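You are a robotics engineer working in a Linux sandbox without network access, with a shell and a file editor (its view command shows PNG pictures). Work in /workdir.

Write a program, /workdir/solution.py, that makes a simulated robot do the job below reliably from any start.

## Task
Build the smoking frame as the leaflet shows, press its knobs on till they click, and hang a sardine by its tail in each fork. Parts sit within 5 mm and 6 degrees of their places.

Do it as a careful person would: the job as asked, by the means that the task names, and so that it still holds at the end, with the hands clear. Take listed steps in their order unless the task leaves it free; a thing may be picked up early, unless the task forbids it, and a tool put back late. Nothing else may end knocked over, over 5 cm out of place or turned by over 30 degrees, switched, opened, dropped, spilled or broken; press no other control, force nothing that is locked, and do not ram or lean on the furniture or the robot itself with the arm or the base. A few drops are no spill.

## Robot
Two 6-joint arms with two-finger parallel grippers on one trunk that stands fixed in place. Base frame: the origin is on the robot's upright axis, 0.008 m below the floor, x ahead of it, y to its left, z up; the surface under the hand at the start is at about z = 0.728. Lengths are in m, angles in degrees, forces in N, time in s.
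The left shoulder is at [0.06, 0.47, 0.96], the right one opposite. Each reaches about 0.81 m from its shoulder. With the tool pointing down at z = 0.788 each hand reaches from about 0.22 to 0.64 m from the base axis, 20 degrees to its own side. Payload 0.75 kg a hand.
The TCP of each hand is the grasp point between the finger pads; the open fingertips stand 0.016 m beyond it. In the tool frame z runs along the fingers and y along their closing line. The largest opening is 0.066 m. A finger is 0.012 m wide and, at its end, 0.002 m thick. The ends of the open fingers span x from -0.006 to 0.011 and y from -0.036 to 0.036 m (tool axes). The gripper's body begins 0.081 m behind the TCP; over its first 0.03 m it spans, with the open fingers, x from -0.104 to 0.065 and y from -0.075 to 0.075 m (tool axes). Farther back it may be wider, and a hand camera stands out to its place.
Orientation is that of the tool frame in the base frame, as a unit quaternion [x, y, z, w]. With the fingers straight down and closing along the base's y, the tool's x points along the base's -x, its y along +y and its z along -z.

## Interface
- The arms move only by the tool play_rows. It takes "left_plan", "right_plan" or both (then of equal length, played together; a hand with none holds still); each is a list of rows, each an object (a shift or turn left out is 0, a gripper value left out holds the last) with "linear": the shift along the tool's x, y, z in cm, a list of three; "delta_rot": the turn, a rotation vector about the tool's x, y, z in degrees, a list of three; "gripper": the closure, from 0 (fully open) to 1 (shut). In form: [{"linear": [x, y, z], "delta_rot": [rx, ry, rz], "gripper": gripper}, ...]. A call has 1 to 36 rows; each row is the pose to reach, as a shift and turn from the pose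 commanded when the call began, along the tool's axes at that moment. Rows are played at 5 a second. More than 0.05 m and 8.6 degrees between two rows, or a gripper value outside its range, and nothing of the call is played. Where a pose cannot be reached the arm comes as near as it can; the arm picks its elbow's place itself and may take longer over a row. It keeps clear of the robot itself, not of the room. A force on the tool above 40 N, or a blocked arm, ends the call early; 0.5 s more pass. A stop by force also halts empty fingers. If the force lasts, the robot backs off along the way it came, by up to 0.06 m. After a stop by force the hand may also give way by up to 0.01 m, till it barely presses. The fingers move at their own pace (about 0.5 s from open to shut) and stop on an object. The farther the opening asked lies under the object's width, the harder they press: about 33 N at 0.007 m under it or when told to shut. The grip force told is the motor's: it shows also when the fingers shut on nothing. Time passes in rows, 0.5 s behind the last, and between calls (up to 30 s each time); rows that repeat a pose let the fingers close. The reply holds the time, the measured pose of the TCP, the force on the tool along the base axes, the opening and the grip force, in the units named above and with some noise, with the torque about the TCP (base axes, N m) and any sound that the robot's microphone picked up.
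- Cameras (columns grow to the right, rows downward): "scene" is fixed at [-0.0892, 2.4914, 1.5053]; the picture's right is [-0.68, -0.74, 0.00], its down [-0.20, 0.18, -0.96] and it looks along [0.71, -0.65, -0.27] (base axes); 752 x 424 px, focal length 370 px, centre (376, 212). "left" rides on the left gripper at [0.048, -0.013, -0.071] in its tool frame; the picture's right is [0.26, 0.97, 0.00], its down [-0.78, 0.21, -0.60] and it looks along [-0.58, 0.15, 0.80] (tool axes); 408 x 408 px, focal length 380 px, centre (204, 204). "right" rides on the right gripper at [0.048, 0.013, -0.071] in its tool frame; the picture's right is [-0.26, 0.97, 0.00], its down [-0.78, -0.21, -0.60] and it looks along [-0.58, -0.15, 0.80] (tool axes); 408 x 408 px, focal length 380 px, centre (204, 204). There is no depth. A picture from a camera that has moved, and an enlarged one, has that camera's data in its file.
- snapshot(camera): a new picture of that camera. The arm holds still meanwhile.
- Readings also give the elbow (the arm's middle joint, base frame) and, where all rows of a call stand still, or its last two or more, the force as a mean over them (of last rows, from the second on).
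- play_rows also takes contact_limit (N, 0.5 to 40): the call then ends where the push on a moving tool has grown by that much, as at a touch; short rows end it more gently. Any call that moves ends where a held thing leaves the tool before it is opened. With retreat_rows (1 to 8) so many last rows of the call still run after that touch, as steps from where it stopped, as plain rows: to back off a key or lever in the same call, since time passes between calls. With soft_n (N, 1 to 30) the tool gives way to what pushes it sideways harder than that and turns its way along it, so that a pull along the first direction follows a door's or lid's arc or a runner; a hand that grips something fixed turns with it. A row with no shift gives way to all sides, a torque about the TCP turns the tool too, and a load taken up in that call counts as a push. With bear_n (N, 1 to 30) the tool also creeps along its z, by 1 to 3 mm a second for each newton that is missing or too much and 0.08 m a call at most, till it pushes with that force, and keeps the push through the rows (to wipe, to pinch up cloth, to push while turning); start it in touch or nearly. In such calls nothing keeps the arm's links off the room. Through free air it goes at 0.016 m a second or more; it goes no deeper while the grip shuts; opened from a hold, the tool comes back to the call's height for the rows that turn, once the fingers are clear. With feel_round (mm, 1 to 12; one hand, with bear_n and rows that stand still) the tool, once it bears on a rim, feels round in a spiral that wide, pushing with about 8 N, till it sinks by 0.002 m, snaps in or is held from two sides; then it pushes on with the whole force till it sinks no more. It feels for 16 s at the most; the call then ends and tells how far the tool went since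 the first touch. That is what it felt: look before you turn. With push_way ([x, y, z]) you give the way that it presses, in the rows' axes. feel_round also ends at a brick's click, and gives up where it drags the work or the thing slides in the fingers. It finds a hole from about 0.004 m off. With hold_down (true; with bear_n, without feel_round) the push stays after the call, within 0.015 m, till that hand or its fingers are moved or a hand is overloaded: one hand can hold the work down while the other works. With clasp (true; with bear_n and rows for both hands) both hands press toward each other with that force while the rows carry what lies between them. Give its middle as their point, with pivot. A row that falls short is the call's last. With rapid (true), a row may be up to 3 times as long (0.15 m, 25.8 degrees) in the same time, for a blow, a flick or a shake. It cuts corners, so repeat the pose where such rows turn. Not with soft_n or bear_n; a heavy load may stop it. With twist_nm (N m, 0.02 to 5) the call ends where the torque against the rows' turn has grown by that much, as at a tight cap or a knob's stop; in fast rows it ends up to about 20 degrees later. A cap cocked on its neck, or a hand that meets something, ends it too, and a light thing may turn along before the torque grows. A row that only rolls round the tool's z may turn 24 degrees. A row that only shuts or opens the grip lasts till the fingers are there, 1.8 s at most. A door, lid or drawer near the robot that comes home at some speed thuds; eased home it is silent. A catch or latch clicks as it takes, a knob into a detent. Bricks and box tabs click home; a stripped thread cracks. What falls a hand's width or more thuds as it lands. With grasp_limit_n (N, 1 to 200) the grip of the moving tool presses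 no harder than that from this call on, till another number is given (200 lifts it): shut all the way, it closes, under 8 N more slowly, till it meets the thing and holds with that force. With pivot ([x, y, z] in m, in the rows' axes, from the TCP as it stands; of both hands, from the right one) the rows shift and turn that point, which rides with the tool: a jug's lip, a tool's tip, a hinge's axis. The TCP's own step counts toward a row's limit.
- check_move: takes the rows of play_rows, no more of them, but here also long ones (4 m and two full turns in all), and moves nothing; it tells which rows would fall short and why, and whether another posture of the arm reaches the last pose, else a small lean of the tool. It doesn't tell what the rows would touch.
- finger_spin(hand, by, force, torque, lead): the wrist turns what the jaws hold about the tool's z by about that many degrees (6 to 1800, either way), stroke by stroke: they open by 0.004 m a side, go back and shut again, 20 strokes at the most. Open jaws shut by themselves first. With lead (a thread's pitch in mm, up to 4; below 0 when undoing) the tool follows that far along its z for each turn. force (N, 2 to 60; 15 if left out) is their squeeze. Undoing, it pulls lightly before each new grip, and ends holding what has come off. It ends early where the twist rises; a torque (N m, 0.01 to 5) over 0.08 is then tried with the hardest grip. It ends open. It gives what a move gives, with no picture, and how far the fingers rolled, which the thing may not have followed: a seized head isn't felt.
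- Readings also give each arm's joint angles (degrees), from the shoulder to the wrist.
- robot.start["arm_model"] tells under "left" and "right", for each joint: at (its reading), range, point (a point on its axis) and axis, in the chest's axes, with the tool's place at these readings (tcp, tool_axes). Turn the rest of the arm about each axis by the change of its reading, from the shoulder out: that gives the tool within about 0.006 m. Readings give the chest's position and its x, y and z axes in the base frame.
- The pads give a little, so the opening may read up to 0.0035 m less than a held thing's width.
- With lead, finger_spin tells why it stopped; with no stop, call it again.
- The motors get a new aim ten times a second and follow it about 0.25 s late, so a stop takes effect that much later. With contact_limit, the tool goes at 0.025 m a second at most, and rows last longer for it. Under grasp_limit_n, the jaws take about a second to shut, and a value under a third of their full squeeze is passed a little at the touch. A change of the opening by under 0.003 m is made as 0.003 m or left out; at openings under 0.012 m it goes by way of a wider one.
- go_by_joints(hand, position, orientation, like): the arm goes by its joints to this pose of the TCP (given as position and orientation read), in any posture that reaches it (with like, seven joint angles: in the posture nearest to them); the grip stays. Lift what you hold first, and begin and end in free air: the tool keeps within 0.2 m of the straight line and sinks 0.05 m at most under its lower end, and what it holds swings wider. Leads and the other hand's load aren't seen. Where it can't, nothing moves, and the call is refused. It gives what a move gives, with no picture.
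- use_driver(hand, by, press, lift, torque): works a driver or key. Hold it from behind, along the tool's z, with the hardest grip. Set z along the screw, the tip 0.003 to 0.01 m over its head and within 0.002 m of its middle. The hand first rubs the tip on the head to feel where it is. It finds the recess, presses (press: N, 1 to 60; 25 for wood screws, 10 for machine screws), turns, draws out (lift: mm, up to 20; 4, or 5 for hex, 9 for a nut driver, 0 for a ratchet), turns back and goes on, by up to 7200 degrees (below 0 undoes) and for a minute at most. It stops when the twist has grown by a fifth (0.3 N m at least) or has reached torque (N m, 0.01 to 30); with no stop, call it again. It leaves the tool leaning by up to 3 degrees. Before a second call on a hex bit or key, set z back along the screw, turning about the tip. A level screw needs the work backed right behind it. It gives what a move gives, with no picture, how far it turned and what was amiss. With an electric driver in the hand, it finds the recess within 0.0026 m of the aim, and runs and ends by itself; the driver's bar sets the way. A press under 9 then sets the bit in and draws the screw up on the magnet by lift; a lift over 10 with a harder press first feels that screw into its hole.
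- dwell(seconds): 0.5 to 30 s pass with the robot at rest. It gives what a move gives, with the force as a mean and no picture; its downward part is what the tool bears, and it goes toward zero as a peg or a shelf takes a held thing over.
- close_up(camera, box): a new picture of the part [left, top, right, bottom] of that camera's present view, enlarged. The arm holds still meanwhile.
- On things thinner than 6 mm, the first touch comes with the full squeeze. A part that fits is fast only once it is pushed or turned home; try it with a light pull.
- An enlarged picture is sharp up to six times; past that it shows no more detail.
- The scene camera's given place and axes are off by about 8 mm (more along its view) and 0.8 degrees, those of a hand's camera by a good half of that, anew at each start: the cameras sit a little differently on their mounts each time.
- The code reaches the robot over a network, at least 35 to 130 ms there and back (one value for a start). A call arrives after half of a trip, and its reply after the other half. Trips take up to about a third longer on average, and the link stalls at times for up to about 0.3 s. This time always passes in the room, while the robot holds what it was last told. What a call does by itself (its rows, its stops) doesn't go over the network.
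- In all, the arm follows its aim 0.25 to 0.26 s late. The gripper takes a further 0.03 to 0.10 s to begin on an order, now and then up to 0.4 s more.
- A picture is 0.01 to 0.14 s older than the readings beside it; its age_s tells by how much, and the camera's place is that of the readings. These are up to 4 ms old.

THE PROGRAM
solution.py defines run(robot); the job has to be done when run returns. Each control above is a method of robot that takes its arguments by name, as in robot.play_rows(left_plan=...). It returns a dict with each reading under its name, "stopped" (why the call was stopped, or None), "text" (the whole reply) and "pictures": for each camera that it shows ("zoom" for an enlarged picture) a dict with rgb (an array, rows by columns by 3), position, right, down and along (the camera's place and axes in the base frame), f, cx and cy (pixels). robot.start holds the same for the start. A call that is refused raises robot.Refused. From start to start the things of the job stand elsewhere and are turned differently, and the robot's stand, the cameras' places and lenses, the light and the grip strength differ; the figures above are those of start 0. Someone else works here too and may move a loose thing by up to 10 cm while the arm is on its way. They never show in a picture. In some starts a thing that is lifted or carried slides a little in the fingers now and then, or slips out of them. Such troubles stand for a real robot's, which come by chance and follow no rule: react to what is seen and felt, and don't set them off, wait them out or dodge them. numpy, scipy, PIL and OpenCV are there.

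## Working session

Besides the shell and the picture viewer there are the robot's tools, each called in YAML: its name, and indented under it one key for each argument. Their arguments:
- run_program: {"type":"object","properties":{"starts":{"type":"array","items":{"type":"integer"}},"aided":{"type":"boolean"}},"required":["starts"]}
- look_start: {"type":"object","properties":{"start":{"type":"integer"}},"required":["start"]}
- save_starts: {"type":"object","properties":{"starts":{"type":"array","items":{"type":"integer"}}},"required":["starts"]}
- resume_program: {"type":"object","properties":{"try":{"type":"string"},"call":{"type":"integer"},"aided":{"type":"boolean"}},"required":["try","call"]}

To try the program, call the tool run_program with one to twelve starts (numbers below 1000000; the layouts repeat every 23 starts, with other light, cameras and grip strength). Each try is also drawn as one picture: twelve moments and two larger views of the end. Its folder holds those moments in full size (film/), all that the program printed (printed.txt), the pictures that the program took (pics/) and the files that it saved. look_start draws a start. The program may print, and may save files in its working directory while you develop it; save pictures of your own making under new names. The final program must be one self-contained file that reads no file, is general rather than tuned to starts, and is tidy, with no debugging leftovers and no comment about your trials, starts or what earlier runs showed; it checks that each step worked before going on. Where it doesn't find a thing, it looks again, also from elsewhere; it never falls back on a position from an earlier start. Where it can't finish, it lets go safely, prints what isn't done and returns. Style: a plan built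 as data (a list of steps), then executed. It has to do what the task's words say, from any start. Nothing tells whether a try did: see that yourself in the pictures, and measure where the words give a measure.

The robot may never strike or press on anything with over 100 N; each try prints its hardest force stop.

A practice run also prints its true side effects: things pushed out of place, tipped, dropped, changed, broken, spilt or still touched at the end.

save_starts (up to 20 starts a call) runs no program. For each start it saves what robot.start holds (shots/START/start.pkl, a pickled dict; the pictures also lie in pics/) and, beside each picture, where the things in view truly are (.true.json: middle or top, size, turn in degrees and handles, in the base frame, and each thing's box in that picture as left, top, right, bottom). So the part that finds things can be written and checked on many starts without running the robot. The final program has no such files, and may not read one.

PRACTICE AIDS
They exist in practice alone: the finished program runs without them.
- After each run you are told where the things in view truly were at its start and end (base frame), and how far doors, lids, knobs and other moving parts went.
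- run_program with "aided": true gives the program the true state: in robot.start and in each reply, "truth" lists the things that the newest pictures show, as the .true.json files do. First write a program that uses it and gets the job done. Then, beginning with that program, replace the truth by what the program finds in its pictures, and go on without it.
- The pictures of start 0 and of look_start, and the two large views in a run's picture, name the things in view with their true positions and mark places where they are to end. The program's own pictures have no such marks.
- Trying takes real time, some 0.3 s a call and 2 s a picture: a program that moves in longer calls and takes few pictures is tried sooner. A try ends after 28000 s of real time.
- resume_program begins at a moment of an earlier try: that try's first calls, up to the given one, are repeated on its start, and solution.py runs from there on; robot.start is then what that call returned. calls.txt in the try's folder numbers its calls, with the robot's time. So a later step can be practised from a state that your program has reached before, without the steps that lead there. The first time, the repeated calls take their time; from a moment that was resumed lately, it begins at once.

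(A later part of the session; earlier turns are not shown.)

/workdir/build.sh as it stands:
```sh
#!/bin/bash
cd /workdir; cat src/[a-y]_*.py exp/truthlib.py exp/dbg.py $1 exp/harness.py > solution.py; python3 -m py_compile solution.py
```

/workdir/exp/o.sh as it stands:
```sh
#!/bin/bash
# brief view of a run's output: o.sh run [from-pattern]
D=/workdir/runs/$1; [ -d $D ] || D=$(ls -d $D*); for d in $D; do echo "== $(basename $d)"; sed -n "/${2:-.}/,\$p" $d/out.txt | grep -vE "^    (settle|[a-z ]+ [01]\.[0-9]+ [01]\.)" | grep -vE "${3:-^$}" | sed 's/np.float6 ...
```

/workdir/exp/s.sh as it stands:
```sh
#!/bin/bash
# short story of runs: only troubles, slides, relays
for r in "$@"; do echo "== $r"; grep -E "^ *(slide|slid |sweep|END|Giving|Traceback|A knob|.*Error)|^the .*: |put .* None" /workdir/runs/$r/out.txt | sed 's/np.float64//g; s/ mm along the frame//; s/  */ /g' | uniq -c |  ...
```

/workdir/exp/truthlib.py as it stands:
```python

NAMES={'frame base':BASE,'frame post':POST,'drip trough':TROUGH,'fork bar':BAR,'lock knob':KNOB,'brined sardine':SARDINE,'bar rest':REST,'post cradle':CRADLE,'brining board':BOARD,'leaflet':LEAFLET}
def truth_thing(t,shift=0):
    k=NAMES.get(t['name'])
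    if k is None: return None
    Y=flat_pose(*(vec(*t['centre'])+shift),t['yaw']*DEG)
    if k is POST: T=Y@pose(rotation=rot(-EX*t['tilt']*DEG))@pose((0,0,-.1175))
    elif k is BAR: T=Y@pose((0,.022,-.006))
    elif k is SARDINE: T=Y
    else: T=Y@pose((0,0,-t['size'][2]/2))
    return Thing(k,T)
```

```bash
cd /workdir; exp/o.sh 039_start1605 . "haul|lag|fit " | head -50; exp/s.sh 037_start{25,114,1201,1302,1403,1504,1706,1807} | grep -v -E "sweep|slid " | cut -c1-120
```

```text
== 039_start1605
the sardine at -145 try 0.5 call 0
 inspected 0.28 [ 0.567 -0.0658 0.7279] [-2. 2.6 -5.3] [-7.238 54.1854]
the sardine at -145: the sardine is not to be seen where it was expected
the sardine at -145 try 1.5 call 6
 sweep 5 19
 inspected 0.83 [ 0.603 -0.0996 0.7401] [-0.9 -1.5 1.8] [ 0.2665 -89.7326]
 slide right sardine 2.5 [-27. -8. 2.] [-2.0697 81.9785] [ 31. 64. 45. 5. 55. -46.] call 23
 shut 18.4
 slid [ 0.603 -0.1301 0.7405] 75.80197422622193
the sardine at -145 try 2.0 call 45
 sweep 4 56
 shut 34.3
 put -145 right None call 63
the sardine at -145 try 2.5 call 68
 shut 31.9
 put -145 left ((2.9), ([ 2., 47., 72., 73., 55., 73.])) call 79
 hover off 4.5 6.0
 end off 1.6 [1.9201 2.263 ]
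 sits [-0. -2. -0.5 -2. 0.1 -0.6]
the return of the boards try 0.5 call 116
the last look at the sardines try 0.5 call 116
the sardine at +145 try 0.5 call 116
 sits [ 0. 3.1 -0.9 -2.8 0.1 0.5]
the sardine at +29 try 0.5 call 123
 sits [ 0. 3.1 -0.6 -2.5 -0.1 1. ]
the sardine at -29 try 0.5 call 129
 sits [ 0. 3.1 -0.8 -2.7 0. -0.8]
the sardine at +87 try 0.5 call 138
 sits [ 0. -6.6 0.2 -2.4 -0.3 -1. ]
the sardine at -87 try 0.5 call 147
 sits [ 0.1 2.9 -0.8 -2.6 -0.1 1.8]
the sardine at -145 try 0.5 call 153
 sits [-0.1 -2.1 -0.4 -1.7 -0. -2.4]
END 164 cpu 64
== 037_start25
 put 0 right None call 284
 put -87 left None call 674
 slide right sardine 5.1 [-68. 13. 12.] [-43.3296 -38.1108] [ -14. 64. 55. -131. -60. 67.] call 757
END 898 cpu 289
== 037_start114
 slide right base 62.0 [116. -41. 27.] [-30. 0.] [-10. 58. 64. -9. 29. 15.] call 134
 slide right base 47.2 [-141. -41. 24.] [30. 0.] [-16. 45. 92. 10. 72. 15.] call 167
 slide right base 44.2 [-141. -41. 24.] [30. 0.] [-11. 45. 92. 17. 70. 25.] call 196
 slide right base 44.0 [-141. -41. 24.] [30. 0.] [-10. 45. 92. 18. 69. 26.] call 221
 slide right base 44.8 [-141. -41. 24.] [30. 0.] [-10. 45. 92. 19. 69. 26.] call 246
 slide right base 44.1 [-31. -41. 24.] [30. 0.] [-15. 57. 66. 17. 82. 31.] call 273
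 slide right base 42.2 [189. 30. 35.] [-35. 0.] [-22. 62. 55. 30. 35. -50.] call 304
the fork bar at +0: out of reach
the fork bar at +0: it has shifted in the hand
END 1066 cpu 304
== 037_start1201
 put 87 right None call 639
 slide right sardine 3.2 [-18. -1. 11.] [28.9225 7.11 ] [29. 64. 48. 33. 56. 90.] call 717
 put 87 right None call 758
 slide PUSH right sardine 5.2 [-21. -11. 30.] [28. 60. 56. 6. 22. -7.] call 838
 put 87 right None call 882
END 1001 cpu 292
== 037_start1302
 slide left post 13.3 [-6. 2. 57.] [-60. 0.] [ 31. 41. 111. -0. -32. 0.] call 274
END 781 cpu 242
== 037_start1403
 put -29 left None call 637
 put -87 left None call 698
END 814 cpu 226
== 037_start1504
 slide left sardine 4.5 [53. 2. 11.] [14.583 -8.7573] [13. 64. 44. 16. 64. 88.] call 611
 put -87 left None call 650
 slide right sardine 2.7 [47. -3. 11.] [-37.5645 -5.7145] [-17. 53. 68. 27. 35. -50.] call 711
 slide PUSH left sardine 5.1 [-19. -9. 31.] [23. 63. 49. -2. 26. 3.] call 788
 put -87 left None call 830
END 934 cpu 277
== 037_start1706
 slide right base 42.4 [ 44. -41. 27.] [-30. 0.] [ 28. 57. 66. 36. 46. -79.] call 211
 slide right sardine 5.0 [-71. 7. 11.] [37.8429 15.7205] [-9. 63. 52. 33. 58. 96.] call 667
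 put -29 right None call 697
 slide PUSH left sardine 4.7 [-20. 13. 30.] [11. 59. 57. 2. 29. -3.] call 753
 put -29 left None call 794
END 873 cpu 264
== 037_start1807
 slide left post 15.1 [-7. 0. 57.] [-60. 0.] [ 26. 44. 105. -20. -30. 12.] call 282
 slide left sardine 4.5 [-75. -7. 9.] [ 0.3312 -36.0277] [-1. 53. 72. 5. 41. 74.] call 702
END 812 cpu 243
```

```bash
cd /workdir; cat src/h_steps.py; grep -h "sits" runs/037_start*/out.txt | wc -l; for d in runs/03[567]_start*; do sed -n '/last look/,$p' $d/out.txt | grep sits | sed 's/[][]//g' | awk '{printf "%s ", $3}'; echo $d; done
```

```text
# ---------------------------------------------------------------------------
# The steps of the job: where each thing goes, by which ways, and what is looked at
# ---------------------------------------------------------------------------

class Way:
    """A thing's poses, measured from its place.

    The entry leads to the three poses of the core: the thing is looked at in the first, aimed finely
    in the second, and is in its place in the third. The close eases it into the pose in which it is let go.
    Facing tells whether the fingers have to point along the place's y or against it.
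    """

    def __init__(self, core, cost=0.0, entry=(), close=(), facing=0):
        self.entry, self.core, self.close, self.cost, self.facing = entry, core, close, cost, facing
        self.path = [*entry, *core, *close]


def hanging_ways(hanging):
    """A sardine's ways into a fork: from the fork's side, or tail first through the frame and back."""
    ways = []
    for turn, yaw in itertools.product(SARDINE.turns, both_ways(0, 12)):
        def poses(*points):
            return [offset(y=y, z=z) @ spin(EZ, yaw) @ spin(EX, pitch) @ hanging @ turn for y, z, pitch in points]
        close = poses((0, 3.5, 0), (0, 0.5, 0))
        ways.append(Way(poses((-51, 6, 0), (-42, 6, 0), (-4, 3.5, 0)), (yaw / 12) ** 2, close=close, facing=1))
        ways += [Way(poses((-51, 6, pitch), (-42, 6, pitch), (-8, 4, pitch / 2)), (yaw / 12) ** 2 + pitch / 25,
                     poses((110, -10, pitch), (70, z, pitch), (y, z, pitch)), close, facing=-1)
                 for y, z, pitch in ((-37, -37, 22), (-30, -34, 34), (-23, -31, 44))]
    return ways


class Step:
    """One thing brought to its place, x millimetres along the frame."""

    action = "bring"
    kind = None
    tip = (0, 0, 0)               # the thing's point that has to meet its place
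    slack = (0.8, 0.8, 1.8)       # how finely that point is aimed, mm
    twist_slack = (0.7, 0.7, 5)   # and the thing's turn, degrees
    upright = np.eye(4)           # its pose in its place
    play = (2, 2, 3, 2, 2, 0)     # how far it is likely to settle from that, mm and degrees
    allowed = (3.5, 3.5, 3.5, 4, 4, 4)   # and how far it may
    slip = (3, 1.5, 2, 1.5, 3, 1.5)      # how far it is likely to be off in the hand
    rises = (10, 45)              # how steeply the other hand looks down on it, degrees
    ways = []

    def __init__(self, frame, x=0):
        self.frame, self.x = frame, x
        self.thing, self.watcher, self.done, self.tries = None, None, False, 0

    def __str__(self):
        return f"the {self.kind.name} at {self.x:+.0f} mm along the frame"

    def urgent(self):
        """Whether the other things of its kind would bar the way to its place."""
        return False

    def mates(self):
        """The parts that the thing goes into or onto."""
        return [self.frame.base] + self.frame.parts(TROUGH)

    def sight_place(self, measure):
        """Measure the place and tie the pictures' cameras to it."""
        self.frame.sight(measure, [self.frame.base], self.place(), (2.5, 2.5, 2, 0, 0, 0.2))

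    def tools(self, poses, thing):
        """The tool's poses that bring the held thing to these ones, which are measured from its place."""
        return [self.place() @ T @ thing.grip.tool for T in poses]

    def seat(self, thing):
        """The pose that the thing has in its place, turned as nearly as it is now."""
        return min((self.place() @ self.upright @ turn for turn in self.kind.turns), key=lambda T: gap(T, thing.pose)[1])


class ClearWay(Step):
    action = "clear"

    def __str__(self):
        return "the clearing of the posts' surroundings"


class StandPost(Step):
    kind = POST
    ways = [Way([offset(z=z) @ turn for z in (46, 33, 3)]) for turn in SPINS]

    def place(self):
        return self.frame.base.pose @ offset(self.x, SOCKET_Y, PLATE_TOP)

    def spots(self, post):
        return [self.frame.base.around(self.x, SOCKET_Y, SOCKET_TOP, 55), post.around(0, 0, COLLAR, 50)]


class LayTrough(Step):
    kind = TROUGH
    slack, twist_slack, rises = (1.2, 1.2, 2), (1.5, 1.0, 0.8), (30, 70)
    play, allowed = (2, 2, 2, 3, 1.5, 1.5), (4.2, 4.2, 2.6, 4, 1.8, 4)
    ways = [Way([offset(y=25 * np.sign(tilt), z=z) @ spin(EX, -tilt) @ offset(y=-25 * np.sign(tilt)) @ turn
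                 for z in (32, 9, 1.5)], abs(tilt) / 6) for turn in SPINS[::9] for tilt in both_ways(0, 6, 12, 18, 24)]

    def place(self):
        return self.frame.base.pose @ offset(self.x, SEAT_Y, PLATE_TOP)

    def spots(self, trough):
        return [trough.around(x, 0, 12, 70) for x in (-60, 60)]


class LayBar(Step):
    kind = BAR
    twist_slack, rises = (1.0, 0.45, 0.3), (20, 60)
    play, allowed = (1, 1, 3, 3, 0.8, 0.3), (3.5, 3.5, 3.5, 10, 1.2, 1.2)
    ways = [Way([offset(z=z) for z in (40, 29, 3)])]

    def mates(self):
        return self.frame.parts(POST)

    def place(self):
        a, b = (self.frame.part(POST, x) for x in both_ways(SOCKET_X))
        a, b = (post.point(0, 0, POST_LENGTH) - EZ * (POST_LENGTH - COLLAR) * MM for post in (a, b))
        return flat_pose(*(a + b) / 2, math.atan2(*(b - a)[1::-1]))

    def spots(self, bar):
        return [post.around(0, 0, POST_LENGTH, 50) for post in self.mates()]

    def sight_place(self, measure):
        for post in self.mates():
            measure(post, post.pose, (0.7, 0.7, 1.5, 0.8, 0.8, 0)).anchor(post.pose)


class SetKnob(Step):
    kind = KNOB
    rises = (0, 30)
    upright = offset(z=3)
    play, allowed = (1, 1, 3, 3, 3, 0), (3.5, 3.5, 8, 10, 10, 4)
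    ways = [Way([offset(z=z) @ turn for z in (30, 20, 7)]) for turn in SPINS]

    def mates(self):
        return [self.frame.part(POST, self.x), self.frame.part(BAR)]

    def place(self):
        return self.frame.part(POST, self.x).pose @ offset(z=COLLAR + BAR_HEIGHT)

    def spots(self, knob):
        return [self.frame.part(POST, self.x).around(0, 0, POST_LENGTH, 55)]

    def sight_place(self, measure):
        self.frame.sight(measure, self.mates(), self.place(), (2, 2, 1.5, 0.3, 0.3, 0.3))
        with contextlib.suppress(Lost):
            measure(self.frame.part(POST, self.x), self.place(), (0.5, 0.5, 0.3, 0.1, 0.1, 0))


class PressKnob(Step):
    action = "press"
    force = None   # at which it clicked

    def __str__(self):
        return f"the press on the knob at {self.x:+.0f} mm along the frame"


class HangSardine(Step):
    kind = SARDINE
    tip = (NECK, 0, 0)
    slack, twist_slack, rises = (1, 2, 1.5), (3, 3, 4), (18, 55)
    upright = pose(rotation=axes_zy(EY, EX)) @ offset(-NECK)
    play, allowed = (1.5, 6, 2, 3, 3, 8), (6, 31, 7, 20, 20, 45)
    slip = (3, 1.5, 2, 6, 4, 5)
    ways = hanging_ways(upright)
    redone = 0

    def urgent(self):
        return self.frame.faces_away() and abs(self.x) == max(FORKS)

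    def mates(self):
        return self.frame.parts(BAR)

    def place(self):
        return self.frame.part(BAR).pose @ offset(self.x, -15, 1)

    def spots(self, sardine):
        fork = self.frame.part(BAR).around(self.x, -30, 5, 60)
        return [np.vstack([sardine.around(NECK + 8, 0, 0, 60), fork]), sardine.around(-65, 0, 0, 65)]

    def sight_place(self, measure):
        self.frame.sight(measure, self.mates(), self.place(), (2, 2.5, 1.5, 1.5, 0.3, 0.4))


class Tidy(Step):
    action = "tidy"

    def __str__(self):
        return "the return of the boards"


class Review(Step):
    action = "review"

    def __str__(self):
        return "the last look at the sardines"


PLAN = ([(ClearWay, 0)]
        + [(StandPost, x) for x in both_ways(SOCKET_X)]
        + [(LayTrough, x) for x in both_ways(SEAT_X)]
        + [(LayBar, 0)]
        + [(SetKnob, x) for x in both_ways(SOCKET_X)]
        + [(PressKnob, x) for x in both_ways(SOCKET_X)]
        + [(HangSardine, x) for x in sorted(FORKS, key=abs, reverse=True)]
        + [(Tidy, 0), (Review, 0)])


class Frame:
    """The smoking frame, as far as it is built."""

    def __init__(self):
        self.base = None
        self.steps = [step(self, x) for step, x in PLAN]

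    def open_steps(self):
        return [step for step in self.steps if not step.done]

    def end_on(self):
        return abs(self.base.pose[0, 0]) > 0.45

    def faces_away(self):
        return self.base.pose[1, 0] > 0.6

    def reopen(self, *sorts):
        for step in self.steps:
            step.done = step.done and not isinstance(step, sorts)

    def whole(self):
        return [self.base] + [step.thing for step in self.steps if step.thing]

    def group(self, parts):
        """Some parts as one rigid thing, in the base's frame."""
        group = Thing(copy.copy(BASE), self.base.pose)
        group.kind.shape, group.members = Shape(), parts
        for part in parts:
            group.kind.shape.add(part.kind.shape, inv(group.pose) @ part.pose)
        return group

    def move(self, where, parts):
        """Take note that these parts have moved as the base would by going there."""
        change = where @ inv(self.base.pose)
        for part in parts:
            part.pose = change @ part.pose

    def sight(self, measure, parts, about, sigma):
        """Measure the frame, or its swaying top, by some parts, and tie the pictures' cameras to them."""
        try:
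            fit = measure(self.group(parts), about, sigma)
        except Lost:
            raise Lost(self.base) from None
        where = between(self.base.pose, fit.pose, 0.5 if norm(fit.x[:3]) < 5 * MM else 1)
        self.move(where, [part for part in self.whole() if self.base in parts or part.kind not in (BASE, TROUGH)])
        fit.anchor(where)

    def parts(self, kind):
        return [step.thing for step in self.steps if step.kind is kind and step.thing]

    def part(self, kind, x=0):
        return next(step.thing for step in self.steps if step.kind is kind and step.x == x)
165
3.1 3. 2.8 3.1 1.4 -0.5 runs/035_start15
runs/035_start22
-11.8 -0.7 -11.9 -12.7 -4.9 2.5 3. 2.5 2.8 runs/035_start45
runs/035_start59
-19.5 -2.5 2.8 3.5 3. 3.1 3.3 runs/035_start68
3. 3.5 -5.7 1.4 -10.8 -2.5 3.3 3.3 runs/035_start87
runs/036_start25
3. 2.9 3.2 3.3 0.7 -1.5 runs/036_start28
2.8 3.4 -0.2 -6. -1.1 3.8 3.1 runs/036_start39
3.6 3.4 3.3 3.6 3. -0. runs/036_start44
3.3 3.7 3.9 3.8 3.3 -0.6 runs/036_start47
3. 3.9 4.4 -14.1 3. 0.1 runs/036_start48
3.6 3.6 4. 3.9 3. 0.4 runs/036_start51
3.2 3.1 -14.7 0.7 3.4 3.4 3.7 runs/036_start65
2.7 3.4 -13.9 0.5 3.6 3.9 3.5 runs/036_start75
3.2 2.7 3.7 2.8 3.3 0.4 runs/037_start114
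3. 3. 3.9 3.6 3.1 -0.1 runs/037_start1201
2.4 2.2 2.6 2.2 2.2 -3.6 runs/037_start1302
3.5 2.6 -8.8 -2.3 -3.1 2.7 3.4 runs/037_start1403
2.9 3.3 3.8 3.6 3.5 -2. runs/037_start1504
runs/037_start1605
3.5 3.3 3.2 3.7 3.5 0.6 runs/037_start1706
3.3 3.5 3.6 3. 2.9 -2.1 runs/037_start1807
3.8 3.2 3.8 3.8 0. 1. runs/037_start25
```

```bash
cd /workdir; ./build.sh exp/none.py; cp -r src my/src_040; df -h . | tail -1; du -sh runs; python3 -c "
for n in (2003,2104,2205,2306,2407,2508,2609): print(n,n%23)"
```

```text
/dev/vda        252G  9.0G   73G  12% /
7.2G	runs
2003 2
2104 11
2205 20
2306 6
2407 15
2508 1
2609 10
```

run_program:
  starts: [22,59,2003,2104,2205,2306,2407,2508,2609]
  aided: true

```text
start 22: the program ran to its end; ended at 2304 s after 979 calls; force stops 0; side effects: none; picture: runs/040_start22/film.png
truly, at the start (base frame, m): frame base middle [0.675, -0.181, 0.736], turned -19.0 degrees; frame post middle [0.334, 0.34, 0.736], turned -11.0 degrees; drip trough middle [0.461, 0.08, 0.73], turned -175.0 degrees; frame post middle [0.267, -0.428, 0.736], turned 172.0 degrees; drip trough middle [0.405, -0.17, 0.73], turned -102.0 degrees; fork bar middle [0.308, -0.038, 0.738], turned -96.0 degrees; brined sardine middle [0.569, 0.261, 0.737], turned 85.0 degrees; brined sardine middle [0.635, 0.257, 0.737], turned 88.0 degrees; brined sardine middle [0.403, -0.417, 0.737], turned -96.0 degrees; brined sardine middle [0.468, -0.427, 0.737], turned -101.0 degrees; brined sardine middle [0.638, -0.43, 0.727], turned 87.0 degrees; lock knob middle [0.401, 0.268, 0.733], turned -68.0 degrees; lock knob middle [0.343, -0.306, 0.733], turned -92.0 degrees; bar rest middle [0.328, -0.04, 0.725], turned -96.0 degrees; post cradle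 middle [0.268, -0.415, 0.727], turned -98.0 degrees; brining board middle [0.468, -0.426, 0.723], turned -99.0 degrees
truly, at the end (base frame, m): frame base middle [0.527, -0.109, 0.736], turned -57.0 degrees; frame post middle [0.45, 0.068, 0.843], turned 134.0 degrees; drip trough middle [0.47, -0.041, 0.738], turned 123.0 degrees; frame post middle [0.654, -0.253, 0.843], turned 34.0 degrees; drip trough middle [0.565, -0.185, 0.738], turned -57.0 degrees; fork bar middle [0.532, -0.105, 0.941], turned -58.0 degrees; brined sardine middle [0.464, 0.023, 0.872], turned 45.0 degrees; brined sardine middle [0.494, -0.026, 0.872], turned 21.0 degrees; brined sardine middle [0.617, -0.223, 0.873], turned 113.0 degrees; brined sardine middle [0.526, -0.075, 0.872], turned 50.0 degrees; brined sardine middle [0.588, -0.173, 0.872], turned 56.0 degrees; brined sardine middle [0.557, -0.124, 0.872], turned 1.0 degrees; lock knob middle [0.449, 0.067, 0.96], turned -12.0 degrees; lock knob middle [0.653, -0.254, 0.96], turned -133.0 degrees

start 59: the program ran to its end; ended at 2435 s after 1074 calls; force stops 0; side effects: none; picture: runs/040_start59/film.png
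truly, at the start (base frame, m): frame base middle [0.576, -0.314, 0.748], turned -97.0 degrees; frame post middle [0.371, 0.08, 0.747], turned -9.0 degrees; drip trough middle [0.447, -0.144, 0.741], turned -92.0 degrees; frame post middle [0.398, -0.712, 0.747], turned -177.0 degrees; drip trough middle [0.459, -0.386, 0.741], turned -92.0 degrees; fork bar middle [0.336, -0.278, 0.749], turned -96.0 degrees; brined sardine middle [0.51, 0.053, 0.748], turned 87.0 degrees; brined sardine middle [0.575, 0.046, 0.748], turned 82.0 degrees; brined sardine middle [0.691, 0.083, 0.741], turned -102.0 degrees; brined sardine middle [0.507, -0.644, 0.748], turned -93.0 degrees; brined sardine middle [0.573, -0.651, 0.748], turned -98.0 degrees; brined sardine middle [0.709, -0.658, 0.742], turned -151.0 degrees; lock knob middle [0.425, -0.555, 0.745], turned 103.0 degrees; bar rest middle [0.356, -0.28, 0.736], turned -96.0 degrees
truly, at the end (base frame, m): frame base middle [0.576, -0.314, 0.748], turned -97.0 degrees; frame post middle [0.582, -0.507, 0.855], turned -124.0 degrees; drip trough middle [0.577, -0.228, 0.749], turned -98.0 degrees; frame post middle [0.631, -0.13, 0.855], turned 13.0 degrees; drip trough middle [0.556, -0.398, 0.749], turned -97.0 degrees; fork bar middle [0.582, -0.315, 0.953], turned -97.0 degrees; brined sardine middle [0.582, -0.403, 0.884], turned -39.0 degrees; brined sardine middle [0.592, -0.287, 0.884], turned 169.0 degrees; brined sardine middle [0.61, -0.173, 0.884], turned 89.0 degrees; brined sardine middle [0.574, -0.46, 0.884], turned -27.0 degrees; brined sardine middle [0.589, -0.345, 0.884], turned -30.0 degrees; brined sardine middle [0.605, -0.231, 0.884], turned 40.0 degrees; lock knob middle [0.58, -0.507, 0.971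], turned -167.0 degrees; lock knob middle [0.629, -0.13, 0.971], turned 146.0 degrees

start 2003: the program ran to its end; ended at 1426 s after 581 calls; force stops 0; side effects: sf bar on the floor; picture: runs/040_start2003/film.png
truly, at the start (base frame, m): frame base middle [0.601, -0.027, 0.74], turned 97.0 degrees; frame post middle [0.363, 0.35, 0.739], turned -11.0 degrees; drip trough middle [0.466, 0.079, 0.734], turned -88.0 degrees; frame post middle [0.366, -0.352, 0.739], turned 175.0 degrees; drip trough middle [0.469, -0.103, 0.734], turned -93.0 degrees; fork bar middle [0.375, -0.012, 0.741], turned -91.0 degrees; brined sardine middle [0.519, 0.351, 0.741], turned 76.0 degrees; brined sardine middle [0.587, 0.334, 0.741], turned 85.0 degrees; brined sardine middle [0.653, 0.331, 0.741], turned 88.0 degrees; brined sardine middle [0.528, -0.446, 0.741], turned -98.0 degrees; brined sardine middle [0.616, -0.438, 0.741], turned 98.0 degrees; brined sardine middle [0.713, -0.418, 0.735], turned 96.0 degrees; lock knob middle [0.432, 0.247, 0.737], turned -82.0 degrees; lock knob middle [0.43, -0.251, 0.737], turned -102.0 degrees; bar rest middle [0.395, -0.012, 0.729], turned -91.0 degrees; post cradle middle [0.366, -0.339, 0.731], turned -95.0 degrees
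truly, at the end (base frame, m): frame base middle [0.565, -0.032, 0.74], turned 86.0 degrees; frame post middle [0.545, 0.159, 0.847], turned 156.0 degrees; drip trough middle [0.579, 0.054, 0.742], turned -94.0 degrees; frame post middle [0.522, -0.22, 0.847], turned -6.0 degrees; drip trough middle [0.569, -0.12, 0.742], turned -93.0 degrees; brined sardine middle [0.519, 0.351, 0.741], turned 76.0 degrees; brined sardine middle [0.587, 0.334, 0.741], turned 85.0 degrees; brined sardine middle [0.653, 0.331, 0.741], turned 88.0 degrees; brined sardine middle [0.528, -0.446, 0.741], turned -98.0 degrees; brined sardine middle [0.616, -0.438, 0.741], turned 98.0 degrees; brined sardine middle [0.713, -0.418, 0.735], turned 96.0 degrees; lock knob middle [0.432, 0.247, 0.737], turned -82.0 degrees; lock knob middle [0.43, -0.251, 0.737], turned -102.0 degrees

start 2104: the program ran to its end; ended at 794 s after 334 calls; force stops 0; side effects: none; picture: runs/040_start2104/film.png
truly, at the start (base frame, m): frame base middle [0.608, 0.034, 0.743], turned -89.0 degrees; frame post middle [0.35, 0.364, 0.742], turned 8.0 degrees; drip trough middle [0.486, 0.097, 0.737], turned -87.0 degrees; frame post middle [0.404, -0.344, 0.742], turned 156.0 degrees; drip trough middle [0.774, -0.041, 0.737], turned 84.0 degrees; fork bar middle [0.385, 0.013, 0.744], turned -89.0 degrees; brined sardine middle [0.494, 0.405, 0.744], turned 84.0 degrees; brined sardine middle [0.559, 0.394, 0.744], turned 79.0 degrees; brined sardine middle [0.624, 0.436, 0.744], turned 78.0 degrees; brined sardine middle [0.61, -0.379, 0.744], turned -67.0 degrees; brined sardine middle [0.672, -0.356, 0.744], turned -72.0 degrees; brined sardine middle [0.794, -0.295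, 0.737], turned -133.0 degrees; lock knob middle [0.447, 0.208, 0.74], turned 90.0 degrees; lock knob middle [0.506, -0.076, 0.74], turned -128.0 degrees; post cradle middle [0.408, -0.333, 0.734], turned -114.0 degrees; bar rest middle [0.405, 0.014, 0.732], turned -89.0 degrees
truly, at the end (base frame, m): frame base middle [0.58, 0.028, 0.743], turned -81.0 degrees; frame post middle [0.581, 0.22, 0.85], turned 175.0 degrees; drip trough middle [0.558, 0.11, 0.745], turned -81.0 degrees; frame post middle [0.641, -0.155, 0.85], turned 30.0 degrees; drip trough middle [0.774, -0.041, 0.737], turned 84.0 degrees; fork bar middle [0.385, 0.013, 0.744], turned -89.0 degrees; brined sardine middle [0.494, 0.405, 0.744], turned 84.0 degrees; brined sardine middle [0.559, 0.394, 0.744], turned 79.0 degrees; brined sardine middle [0.624, 0.436, 0.744], turned 78.0 degrees; brined sardine middle [0.61, -0.379, 0.744], turned -67.0 degrees; brined sardine middle [0.672, -0.356, 0.744], turned -72.0 degrees; brined sardine middle [0.794, -0.295, 0.737], turned -133.0 degrees; lock knob middle [0.447, 0.208, 0.74], turned 90.0 degrees; lock knob middle [0.506, -0.076, 0.74], turned -128.0 degrees

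start 2205: the program ran to its end; ended at 2051 s after 949 calls; force stops 0; side effects: none; picture: runs/040_start2205/film.png
truly, at the start (base frame, m): frame base middle [0.584, -0.123, 0.741], turned -101.0 degrees; frame post middle [0.362, 0.246, 0.74], turned -12.0 degrees; drip trough middle [0.449, -0.018, 0.734], turned -93.0 degrees; drip trough middle [0.437, -0.201, 0.734], turned -106.0 degrees; fork bar middle [0.348, -0.1, 0.742], turned -96.0 degrees; brined sardine middle [0.502, 0.294, 0.742], turned 76.0 degrees; brined sardine middle [0.565, 0.275, 0.742], turned 71.0 degrees; brined sardine middle [0.7, 0.322, 0.732], turned 77.0 degrees; brined sardine middle [0.415, -0.486, 0.742], turned -97.0 degrees; brined sardine middle [0.48, -0.497, 0.742], turned -102.0 degrees; brined sardine middle [0.738, -0.428, 0.732], turned 54.0 degrees; lock knob middle [0.432, 0.128, 0.738], turned 42.0 degrees; lock knob middle [0.419, -0.335, 0.738], turned -158.0 degrees; post cradle middle [0.359, 0.234, 0.731], turned -102.0 degrees; bar rest middle [0.368, -0.102, 0.729], turned -96.0 degrees; brining board middle [0.565, 0.274, 0.727], turned -107.0 degrees
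truly, at the end (base frame, m): frame base middle [0.584, -0.123, 0.741], turned -101.0 degrees; frame post middle [0.648, 0.058, 0.848], turned 169.0 degrees; drip trough middle [0.588, -0.036, 0.742], turned -101.0 degrees; drip trough middle [0.558, -0.205, 0.742], turned -101.0 degrees; fork bar middle [0.59, -0.125, 0.946], turned -100.0 degrees; brined sardine middle [0.623, 0.017, 0.877], turned -9.0 degrees; brined sardine middle [0.602, -0.098, 0.877], turned -10.0 degrees; brined sardine middle [0.591, -0.154, 0.877], turned -11.0 degrees; brined sardine middle [0.581, -0.212, 0.877], turned -8.0 degrees; brined sardine middle [0.572, -0.269, 0.877], turned -9.0 degrees; brined sardine middle [0.607, -0.04, 0.877], turned -9.0 degrees

start 2306: the program ran to its end; ended at 1924 s after 870 calls; force stops 0; side effects: none; picture: runs/040_start2306/film.png
truly, at the start (base frame, m): frame base middle [0.574, 0.001, 0.733], turned -87.0 degrees; frame post middle [0.311, 0.379, 0.733], turned 7.0 degrees; drip trough middle [0.446, 0.126, 0.727], turned -100.0 degrees; frame post middle [0.361, -0.384, 0.733], turned -170.0 degrees; drip trough middle [0.46, -0.114, 0.727], turned -82.0 degrees; fork bar middle [0.343, -0.001, 0.734], turned -88.0 degrees; brined sardine middle [0.472, 0.335, 0.734], turned 98.0 degrees; brined sardine middle [0.538, 0.34, 0.734], turned 93.0 degrees; brined sardine middle [0.604, 0.346, 0.734], turned 96.0 degrees; brined sardine middle [0.547, -0.389, 0.734], turned -73.0 degrees; brined sardine middle [0.611, -0.374, 0.734], turned -78.0 degrees; brined sardine middle [0.766, -0.384, 0.728], turned -14.0 degrees; lock knob middle [0.385, 0.304, 0.73], turned -68.0 degrees; lock knob middle [0.42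, -0.283, 0.73], turned -151.0 degrees; bar rest middle [0.364, -0.001, 0.722], turned -88.0 degrees; post cradle middle [0.311, 0.366, 0.724], turned -83.0 degrees
truly, at the end (base frame, m): frame base middle [0.507, 0.011, 0.733], turned -107.0 degrees; drip trough middle [0.522, 0.095, 0.735], turned -107.0 degrees; frame post middle [0.481, -0.179, 0.84], turned -2.0 degrees; drip trough middle [0.474, -0.068, 0.735], turned -107.0 degrees; fork bar middle [0.513, 0.009, 0.938], turned -107.0 degrees; brined sardine middle [0.531, 0.034, 0.869], turned -26.0 degrees; brined sardine middle [0.565, 0.145, 0.869], turned -1.0 degrees; brined sardine middle [0.548, 0.09, 0.869], turned -17.0 degrees; brined sardine middle [0.481, -0.133, 0.869], turned -6.0 degrees; brined sardine middle [0.498, -0.077, 0.869], turned -28.0 degrees; brined sardine middle [0.512, -0.02, 0.869], turned -26.0 degrees; lock knob middle [0.589, 0.185, 0.957], turned -140.0 degrees; lock knob middle [0.479, -0.179, 0.957], turned 162.0 degrees

start 2407: the program ran to its end; ended at 2040 s after 914 calls; force stops 0; side effects: none; picture: runs/040_start2407/film.png
truly, at the start (base frame, m): frame base middle [0.532, -0.014, 0.739], turned -83.0 degrees; frame post middle [0.285, 0.334, 0.738], turned 6.0 degrees; drip trough middle [0.412, 0.073, 0.732], turned -87.0 degrees; frame post middle [0.324, -0.399, 0.738], turned -171.0 degrees; drip trough middle [0.412, -0.129, 0.732], turned -95.0 degrees; fork bar middle [0.312, -0.02, 0.74], turned -87.0 degrees; brined sardine middle [0.404, 0.338, 0.739], turned 94.0 degrees; brined sardine middle [0.492, 0.339, 0.739], turned 88.0 degrees; brined sardine middle [0.603, 0.351, 0.731], turned 91.0 degrees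; brined sardine middle [0.467, -0.359, 0.739], turned -84.0 degrees; brined sardine middle [0.533, -0.356, 0.739], turned -89.0 degrees; brined sardine middle [0.748, -0.313, 0.729], turned 116.0 degrees; lock knob middle [0.349, 0.241, 0.736], turned -95.0 degrees; lock knob middle [0.381, -0.273, 0.736], turned -119.0 degrees; bar rest middle [0.333, -0.019, 0.727], turned -87.0 degrees; post cradle middle [0.285, 0.322, 0.729], turned -84.0 degrees
truly, at the end (base frame, m): frame base middle [0.487, -0.008, 0.739], turned -96.0 degrees; drip trough middle [0.486, 0.077, 0.74], turned -96.0 degrees; frame post middle [0.497, -0.2, 0.846], turned 9.0 degrees; drip trough middle [0.469, -0.092, 0.74], turned -96.0 degrees; fork bar middle [0.494, -0.009, 0.943], turned -96.0 degrees; brined sardine middle [0.52, 0.134, 0.875], turned 154.0 degrees; brined sardine middle [0.501, 0.02, 0.875], turned 179.0 degrees; brined sardine middle [0.489, -0.154, 0.875], turned 157.0 degrees; brined sardine middle [0.495, -0.038, 0.875], turned 157.0 degrees; brined sardine middle [0.492, -0.096, 0.875], turned 138.0 degrees; lock knob middle [0.536, 0.178, 0.962], turned -159.0 degrees; lock knob middle [0.496, -0.2, 0.962], turned 168.0 degrees

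start 2508: the program ran to its end; ended at 1895 s after 860 calls; force stops 0; side effects: none; picture: runs/040_start2508/film.png
truly, at the start (base frame, m): frame base middle [0.536, 0.065, 0.741], turned -90.0 degrees; frame post middle [0.341, 0.451, 0.74], turned -12.0 degrees; drip trough middle [0.414, 0.168, 0.734], turned -97.0 degrees; frame post middle [0.282, -0.312, 0.74], turned -176.0 degrees; drip trough middle [0.416, -0.042, 0.734], turned -96.0 degrees; fork bar middle [0.322, 0.063, 0.742], turned -92.0 degrees; brined sardine middle [0.497, 0.48, 0.742], turned -93.0 degrees; brined sardine middle [0.567, 0.448, 0.742], turned 90.0 degrees; brined sardine middle [0.624, 0.516, 0.742], turned 96.0 degrees; brined sardine middle [0.451, -0.337, 0.742], turned -85.0 degrees; brined sardine middle [0.517, -0.335, 0.742], turned -90.0 degrees; brined sardine middle [0.663, -0.338, 0.736], turned -11.0 degrees; lock knob middle [0.44, 0.291, 0.738], turned -58.0 degrees; lock knob middle [0.356, -0.186, 0.738], turned -174.0 degrees; post cradle middle [0.337, 0.439, 0.731], turned -102.0 degrees; post cradle middle [0.28, -0.299, 0.731], turned -86.0 degrees
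truly, at the end (base frame, m): frame base middle [0.474, 0.034, 0.741], turned -83.0 degrees; frame post middle [0.482, 0.227, 0.848], turned 173.0 degrees; drip trough middle [0.455, 0.12, 0.742], turned -83.0 degrees; frame post middle [0.528, -0.15, 0.848], turned 0.0 degrees; drip trough middle [0.476, -0.05, 0.742], turned -83.0 degrees; fork bar middle [0.481, 0.035, 0.946], turned -83.0 degrees; brined sardine middle [0.472, 0.18, 0.877], turned 0.0 degrees; brined sardine middle [0.486, 0.065, 0.877], turned -27.0 degrees; brined sardine middle [0.48, 0.123, 0.877], turned -129.0 degrees; brined sardine middle [0.492, 0.007, 0.877], turned -39.0 degrees; brined sardine middle [0.5, -0.05, 0.877], turned 10.0 degrees; brined sardine middle [0.507, -0.108, 0.877], turned -28.0 degrees; lock knob middle [0.48, 0.227, 0.965], turned -89.0 degrees; lock knob middle [0.526, -0.151, 0.965], turned 122.0 degrees

start 2609: the program ran to its end; ended at 1852 s after 842 calls; force stops 0; side effects: none; picture: runs/040_start2609/film.png
truly, at the start (base frame, m): frame base middle [0.562, -0.064, 0.729], turned -87.0 degrees; frame post middle [0.303, 0.278, 0.728], turned 6.0 degrees; drip trough middle [0.44, 0.019, 0.722], turned -93.0 degrees; frame post middle [0.327, -0.433, 0.728], turned -179.0 degrees; drip trough middle [0.441, -0.196, 0.722], turned 78.0 degrees; fork bar middle [0.339, -0.063, 0.73], turned -89.0 degrees; brined sardine middle [0.498, 0.284, 0.729], turned 91.0 degrees; brined sardine middle [0.564, 0.281, 0.729], turned 86.0 degrees; brined sardine middle [0.63, 0.279, 0.729], turned 89.0 degrees; brined sardine middle [0.56, -0.449, 0.729], turned -71.0 degrees; brined sardine middle [0.623, -0.43, 0.729], turned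 -76.0 degrees; brined sardine middle [0.738, -0.359, 0.724], turned -144.0 degrees; lock knob middle [0.427, 0.192, 0.726], turned -37.0 degrees; lock knob middle [0.437, -0.341, 0.726], turned -107.0 degrees; bar rest middle [0.359, -0.063, 0.717], turned -89.0 degrees; post cradle middle [0.326, -0.42, 0.719], turned -89.0 degrees
truly, at the end (base frame, m): frame base middle [0.562, -0.064, 0.729], turned -87.0 degrees; frame post middle [0.582, 0.127, 0.836], turned 163.0 degrees; drip trough middle [0.546, 0.021, 0.73], turned -87.0 degrees; frame post middle [0.602, -0.252, 0.836], turned 3.0 degrees; drip trough middle [0.555, -0.15, 0.73], turned 93.0 degrees; fork bar middle [0.568, -0.064, 0.933], turned -87.0 degrees; brined sardine middle [0.573, 0.024, 0.864], turned 6.0 degrees; brined sardine middle [0.57, 0.082, 0.864], turned 6.0 degrees; brined sardine middle [0.573, -0.092, 0.865], turned 2.0 degrees; brined sardine middle [0.573, -0.151, 0.865], turned 2.0 degrees; brined sardine middle [0.586, -0.208, 0.864], turned 7.0 degrees; brined sardine middle [0.573, -0.034, 0.865], turned -7.0 degrees; lock knob middle [0.6, -0.252, 0.952], turned -50.0 degrees
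```

```bash
cd /workdir; exp/s.sh 040_start{22,59,2003,2104,2205,2306,2407,2508,2609} | grep -v -E "sweep|slid " | cut -c1-120; for d in runs/040_start*; do sed -n '/last look/,$p' $d/out.txt | grep sits | sed 's/[][]//g' | awk '{printf "%s ", $3}'; echo $d; done
```

```text
== 040_start22
 slide right base 64.1 [-159. -41. 24.] [30. 0.] [ 43. 50. 81. -41. 41. -89.] call 148
 slide left base 52.8 [-190. 32. 35.] [-20. 0.] [52. 49. 75. -2. 36. 2.] call 190
 slide right post 49.9 [-4. 3. 58.] [-48. 0.] [ 27. 65. 47. 160. -21. -155.] call 391
 put -87 left None call 795
 slide left sardine 3.1 [-18. 1. 11.] [28.6523 -7.6598] [13. 63. 49. 34. 58. 83.] call 845
 put 145 left None call 883
END 979 cpu 302
== 040_start59
 put -87 left None call 548
 slide left sardine 3.9 [45. 2. 12.] [-29.6456 1.0321] [ 30. 62. 51. 28. 47. -58.] call 612
 put -87 left None call 659
 slide right sardine 4.9 [46. -2. 15.] [-33.313 0.971] [-23. 59. 57. 21. 39. -41.] call 716
 put -87 right None call 747
 slide PUSH left sardine 7.7 [-53. -4. 30.] [ 26. 69. 41. 10. 23. -12.] call 831
 slide PUSH left sardine 9.4 [-53. 3. 33.] [ 26. 69. 41. 9. 23. -12.] call 875
 slide PUSH left sardine 7.7 [-53. 7. 30.] [ 26. 69. 41. 10. 23. -12.] call 916
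 put -145 left None call 956
END 1074 cpu 341
== 040_start2003
 slide right post 9.0 [-6. -2. 57.] [-60. -0.] [ 20. 43. 104. -29. -29. 18.] call 207
the trough at -86: it lies elsewhere
 put 0 right None call 334
the fork bar at +0: stopped in row 9 (right hand): the held thing left the tool; the commanded pose is now the measured 
the fork bar at +0: the fork bar is nowhere to be seen
the fork bar at +0: the fork bar is nowhere to be seen
the fork bar at +0: the fork bar is nowhere to be seen
Giving up: the fork bar at +0 keeps failing
END 581 cpu 221
== 040_start2104
 slide left post 43.0 [-6. 2. 57.] [-60. 0.] [ 14. 51. 85. -72. -32. 49.] call 255
 slide left post 42.0 [-6. 2. 57.] [-60. 0.] [ 18. 46. 98. -49. -31. 31.] call 296
     13 the trough at +86: no hand can bring it
Giving up: the trough at +86 keeps failing
END 334 cpu 136
== 040_start2205
 put -87 left None call 558
 slide PUSH left sardine 4.8 [-21. -13. 30.] [16. 60. 57. -3. 28. 4.] call 654
 slide PUSH left sardine 4.8 [-21. -10. 32.] [16. 59. 59. -3. 27. 4.] call 688
 slide left sardine 2.8 [49. 8. 8.] [ 37.204 -23.6124] [-2. 54. 71. 37. 50. 87.] call 720
 put -87 left None call 755
 slide right sardine 2.8 [-67. 1. 8.] [-30.787 1.4391] [ -7. 58. 61. 28. 38. -54.] call 809
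 put -87 right None call 848
END 949 cpu 303
== 040_start2306
 slide right post 30.8 [-6. -2. 57.] [-60. -0.] [ 17. 51. 87. -70. -33. 46.] call 286
 slide right sardine 4.0 [-77. -1. 8.] [-35.5869 5.0525] [ 13. 59. 60. -23. 36. 43.] call 722
 put 29 right None call 769
END 870 cpu 268
== 040_start2407
 slide right post 18.8 [-7. 0. 57.] [-60. 0.] [ 23. 44. 102. -26. -28. 17.] call 278
 slide left sardine 6.1 [-72. 5. 15.] [-12.8327 18.6184] [ 15. 58. 56. 16. 62. -81.] call 669
 slide PUSH right sardine 5.8 [-19. -10. 30.] [11. 68. 45. 3. 22. -4.] call 748
 slide right sardine 4.7 [-20. 2. 11.] [16.2926 -8.3493] [ 14. 67. 41. -16. 64. -89.] call 783
END 914 cpu 308
== 040_start2508
 slide right post 23.2 [-5. -4. 57.] [-60. -0.] [ 27. 46. 96. -46. -28. 30.] call 302
 slide left post 16.2 [-7. 0. 57.] [-60. 0.] [ 18. 40. 112. -26. -34. 14.] call 337
END 860 cpu 246
== 040_start2609
the trough at +86: it lies elsewhere
the trough at +86: it has shifted in the hand
 slide left sardine 2.4 [-25. 2. 13.] [-14.0341 8.2183] [ 17. 61. 52. 15. 56. -83.] call 608
 put -29 left None call 646
 slide right sardine 4.4 [53. -1. 13.] [-34.2691 -4.3132] [ 2. 61. 57. 27. 40. -52.] call 704
END 842 cpu 266
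runs/040_start2003
runs/040_start2104
3.1 3.5 3.2 3.2 3.4 0.1 runs/040_start22
-0.6 1.6 -0.2 0.4 -0.4 -5. runs/040_start2205
3.2 3.4 3.1 3.4 3. -0.5 runs/040_start2306
3.1 2.8 2.4 -3.7 -3.5 -0.3 runs/040_start2407
0.7 1.1 1.6 1.6 1. -0.1 runs/040_start2508
3.2 3.7 3.5 -2.3 -7.2 -3.6 -0.5 runs/040_start2609
1.9 3.2 3.2 -10.1 -2.2 3.6 1.3 runs/040_start59
```

```bash
cd /workdir; exp/o.sh 040_start2003 "fork bar at" "haul" | head -70
```

```text
== 040_start2003
the fork bar at +0 try 0.5 call 324
 fit 328 fork bar [ 0.2 0.3 -0. -0. 0. -0. ] 0.82
 shut 17.6
 put 0 right None call 334
the fork bar at +0: stopped in row 9 (right hand): the held thing left the tool; the commanded pose is now the measured one
the fork bar at +0 try 1.5 call 336
 sweep 5 351
 sweep 8 372
 sweep 21 424
the fork bar at +0: the fork bar is nowhere to be seen
the fork bar at +0 try 6.666666666666667 call 424
 sweep 5 436
 sweep 8 454
 sweep 21 500
the fork bar at +0: the fork bar is nowhere to be seen
the fork bar at +0 try 11.833333333333334 call 500
 sweep 5 512
 sweep 8 530
 inspected 0.28 [ 0.5933 -0.1081 0.7299] [ 0.6 2.5 -5.6] [ 0.5769 -5.6366]
 sweep 21 580
the fork bar at +0: the fork bar is nowhere to be seen
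Giving up: the fork bar at +0 keeps failing
END 581 cpu 221
Not done: the fork bar at +0
Not done: the knob at -190
Not done: the knob at +190
Not done: the press on the knob at -190
Not done: the press on the knob at +190
Not done: the sardine at -145
Not done: the sardine at +145
Not done: the sardine at -87
Not done: the sardine at +87
Not done: the sardine at -29
Not done: the sardine at +29
Not done: the return of the boards
Not done: the last look at the sardines
```

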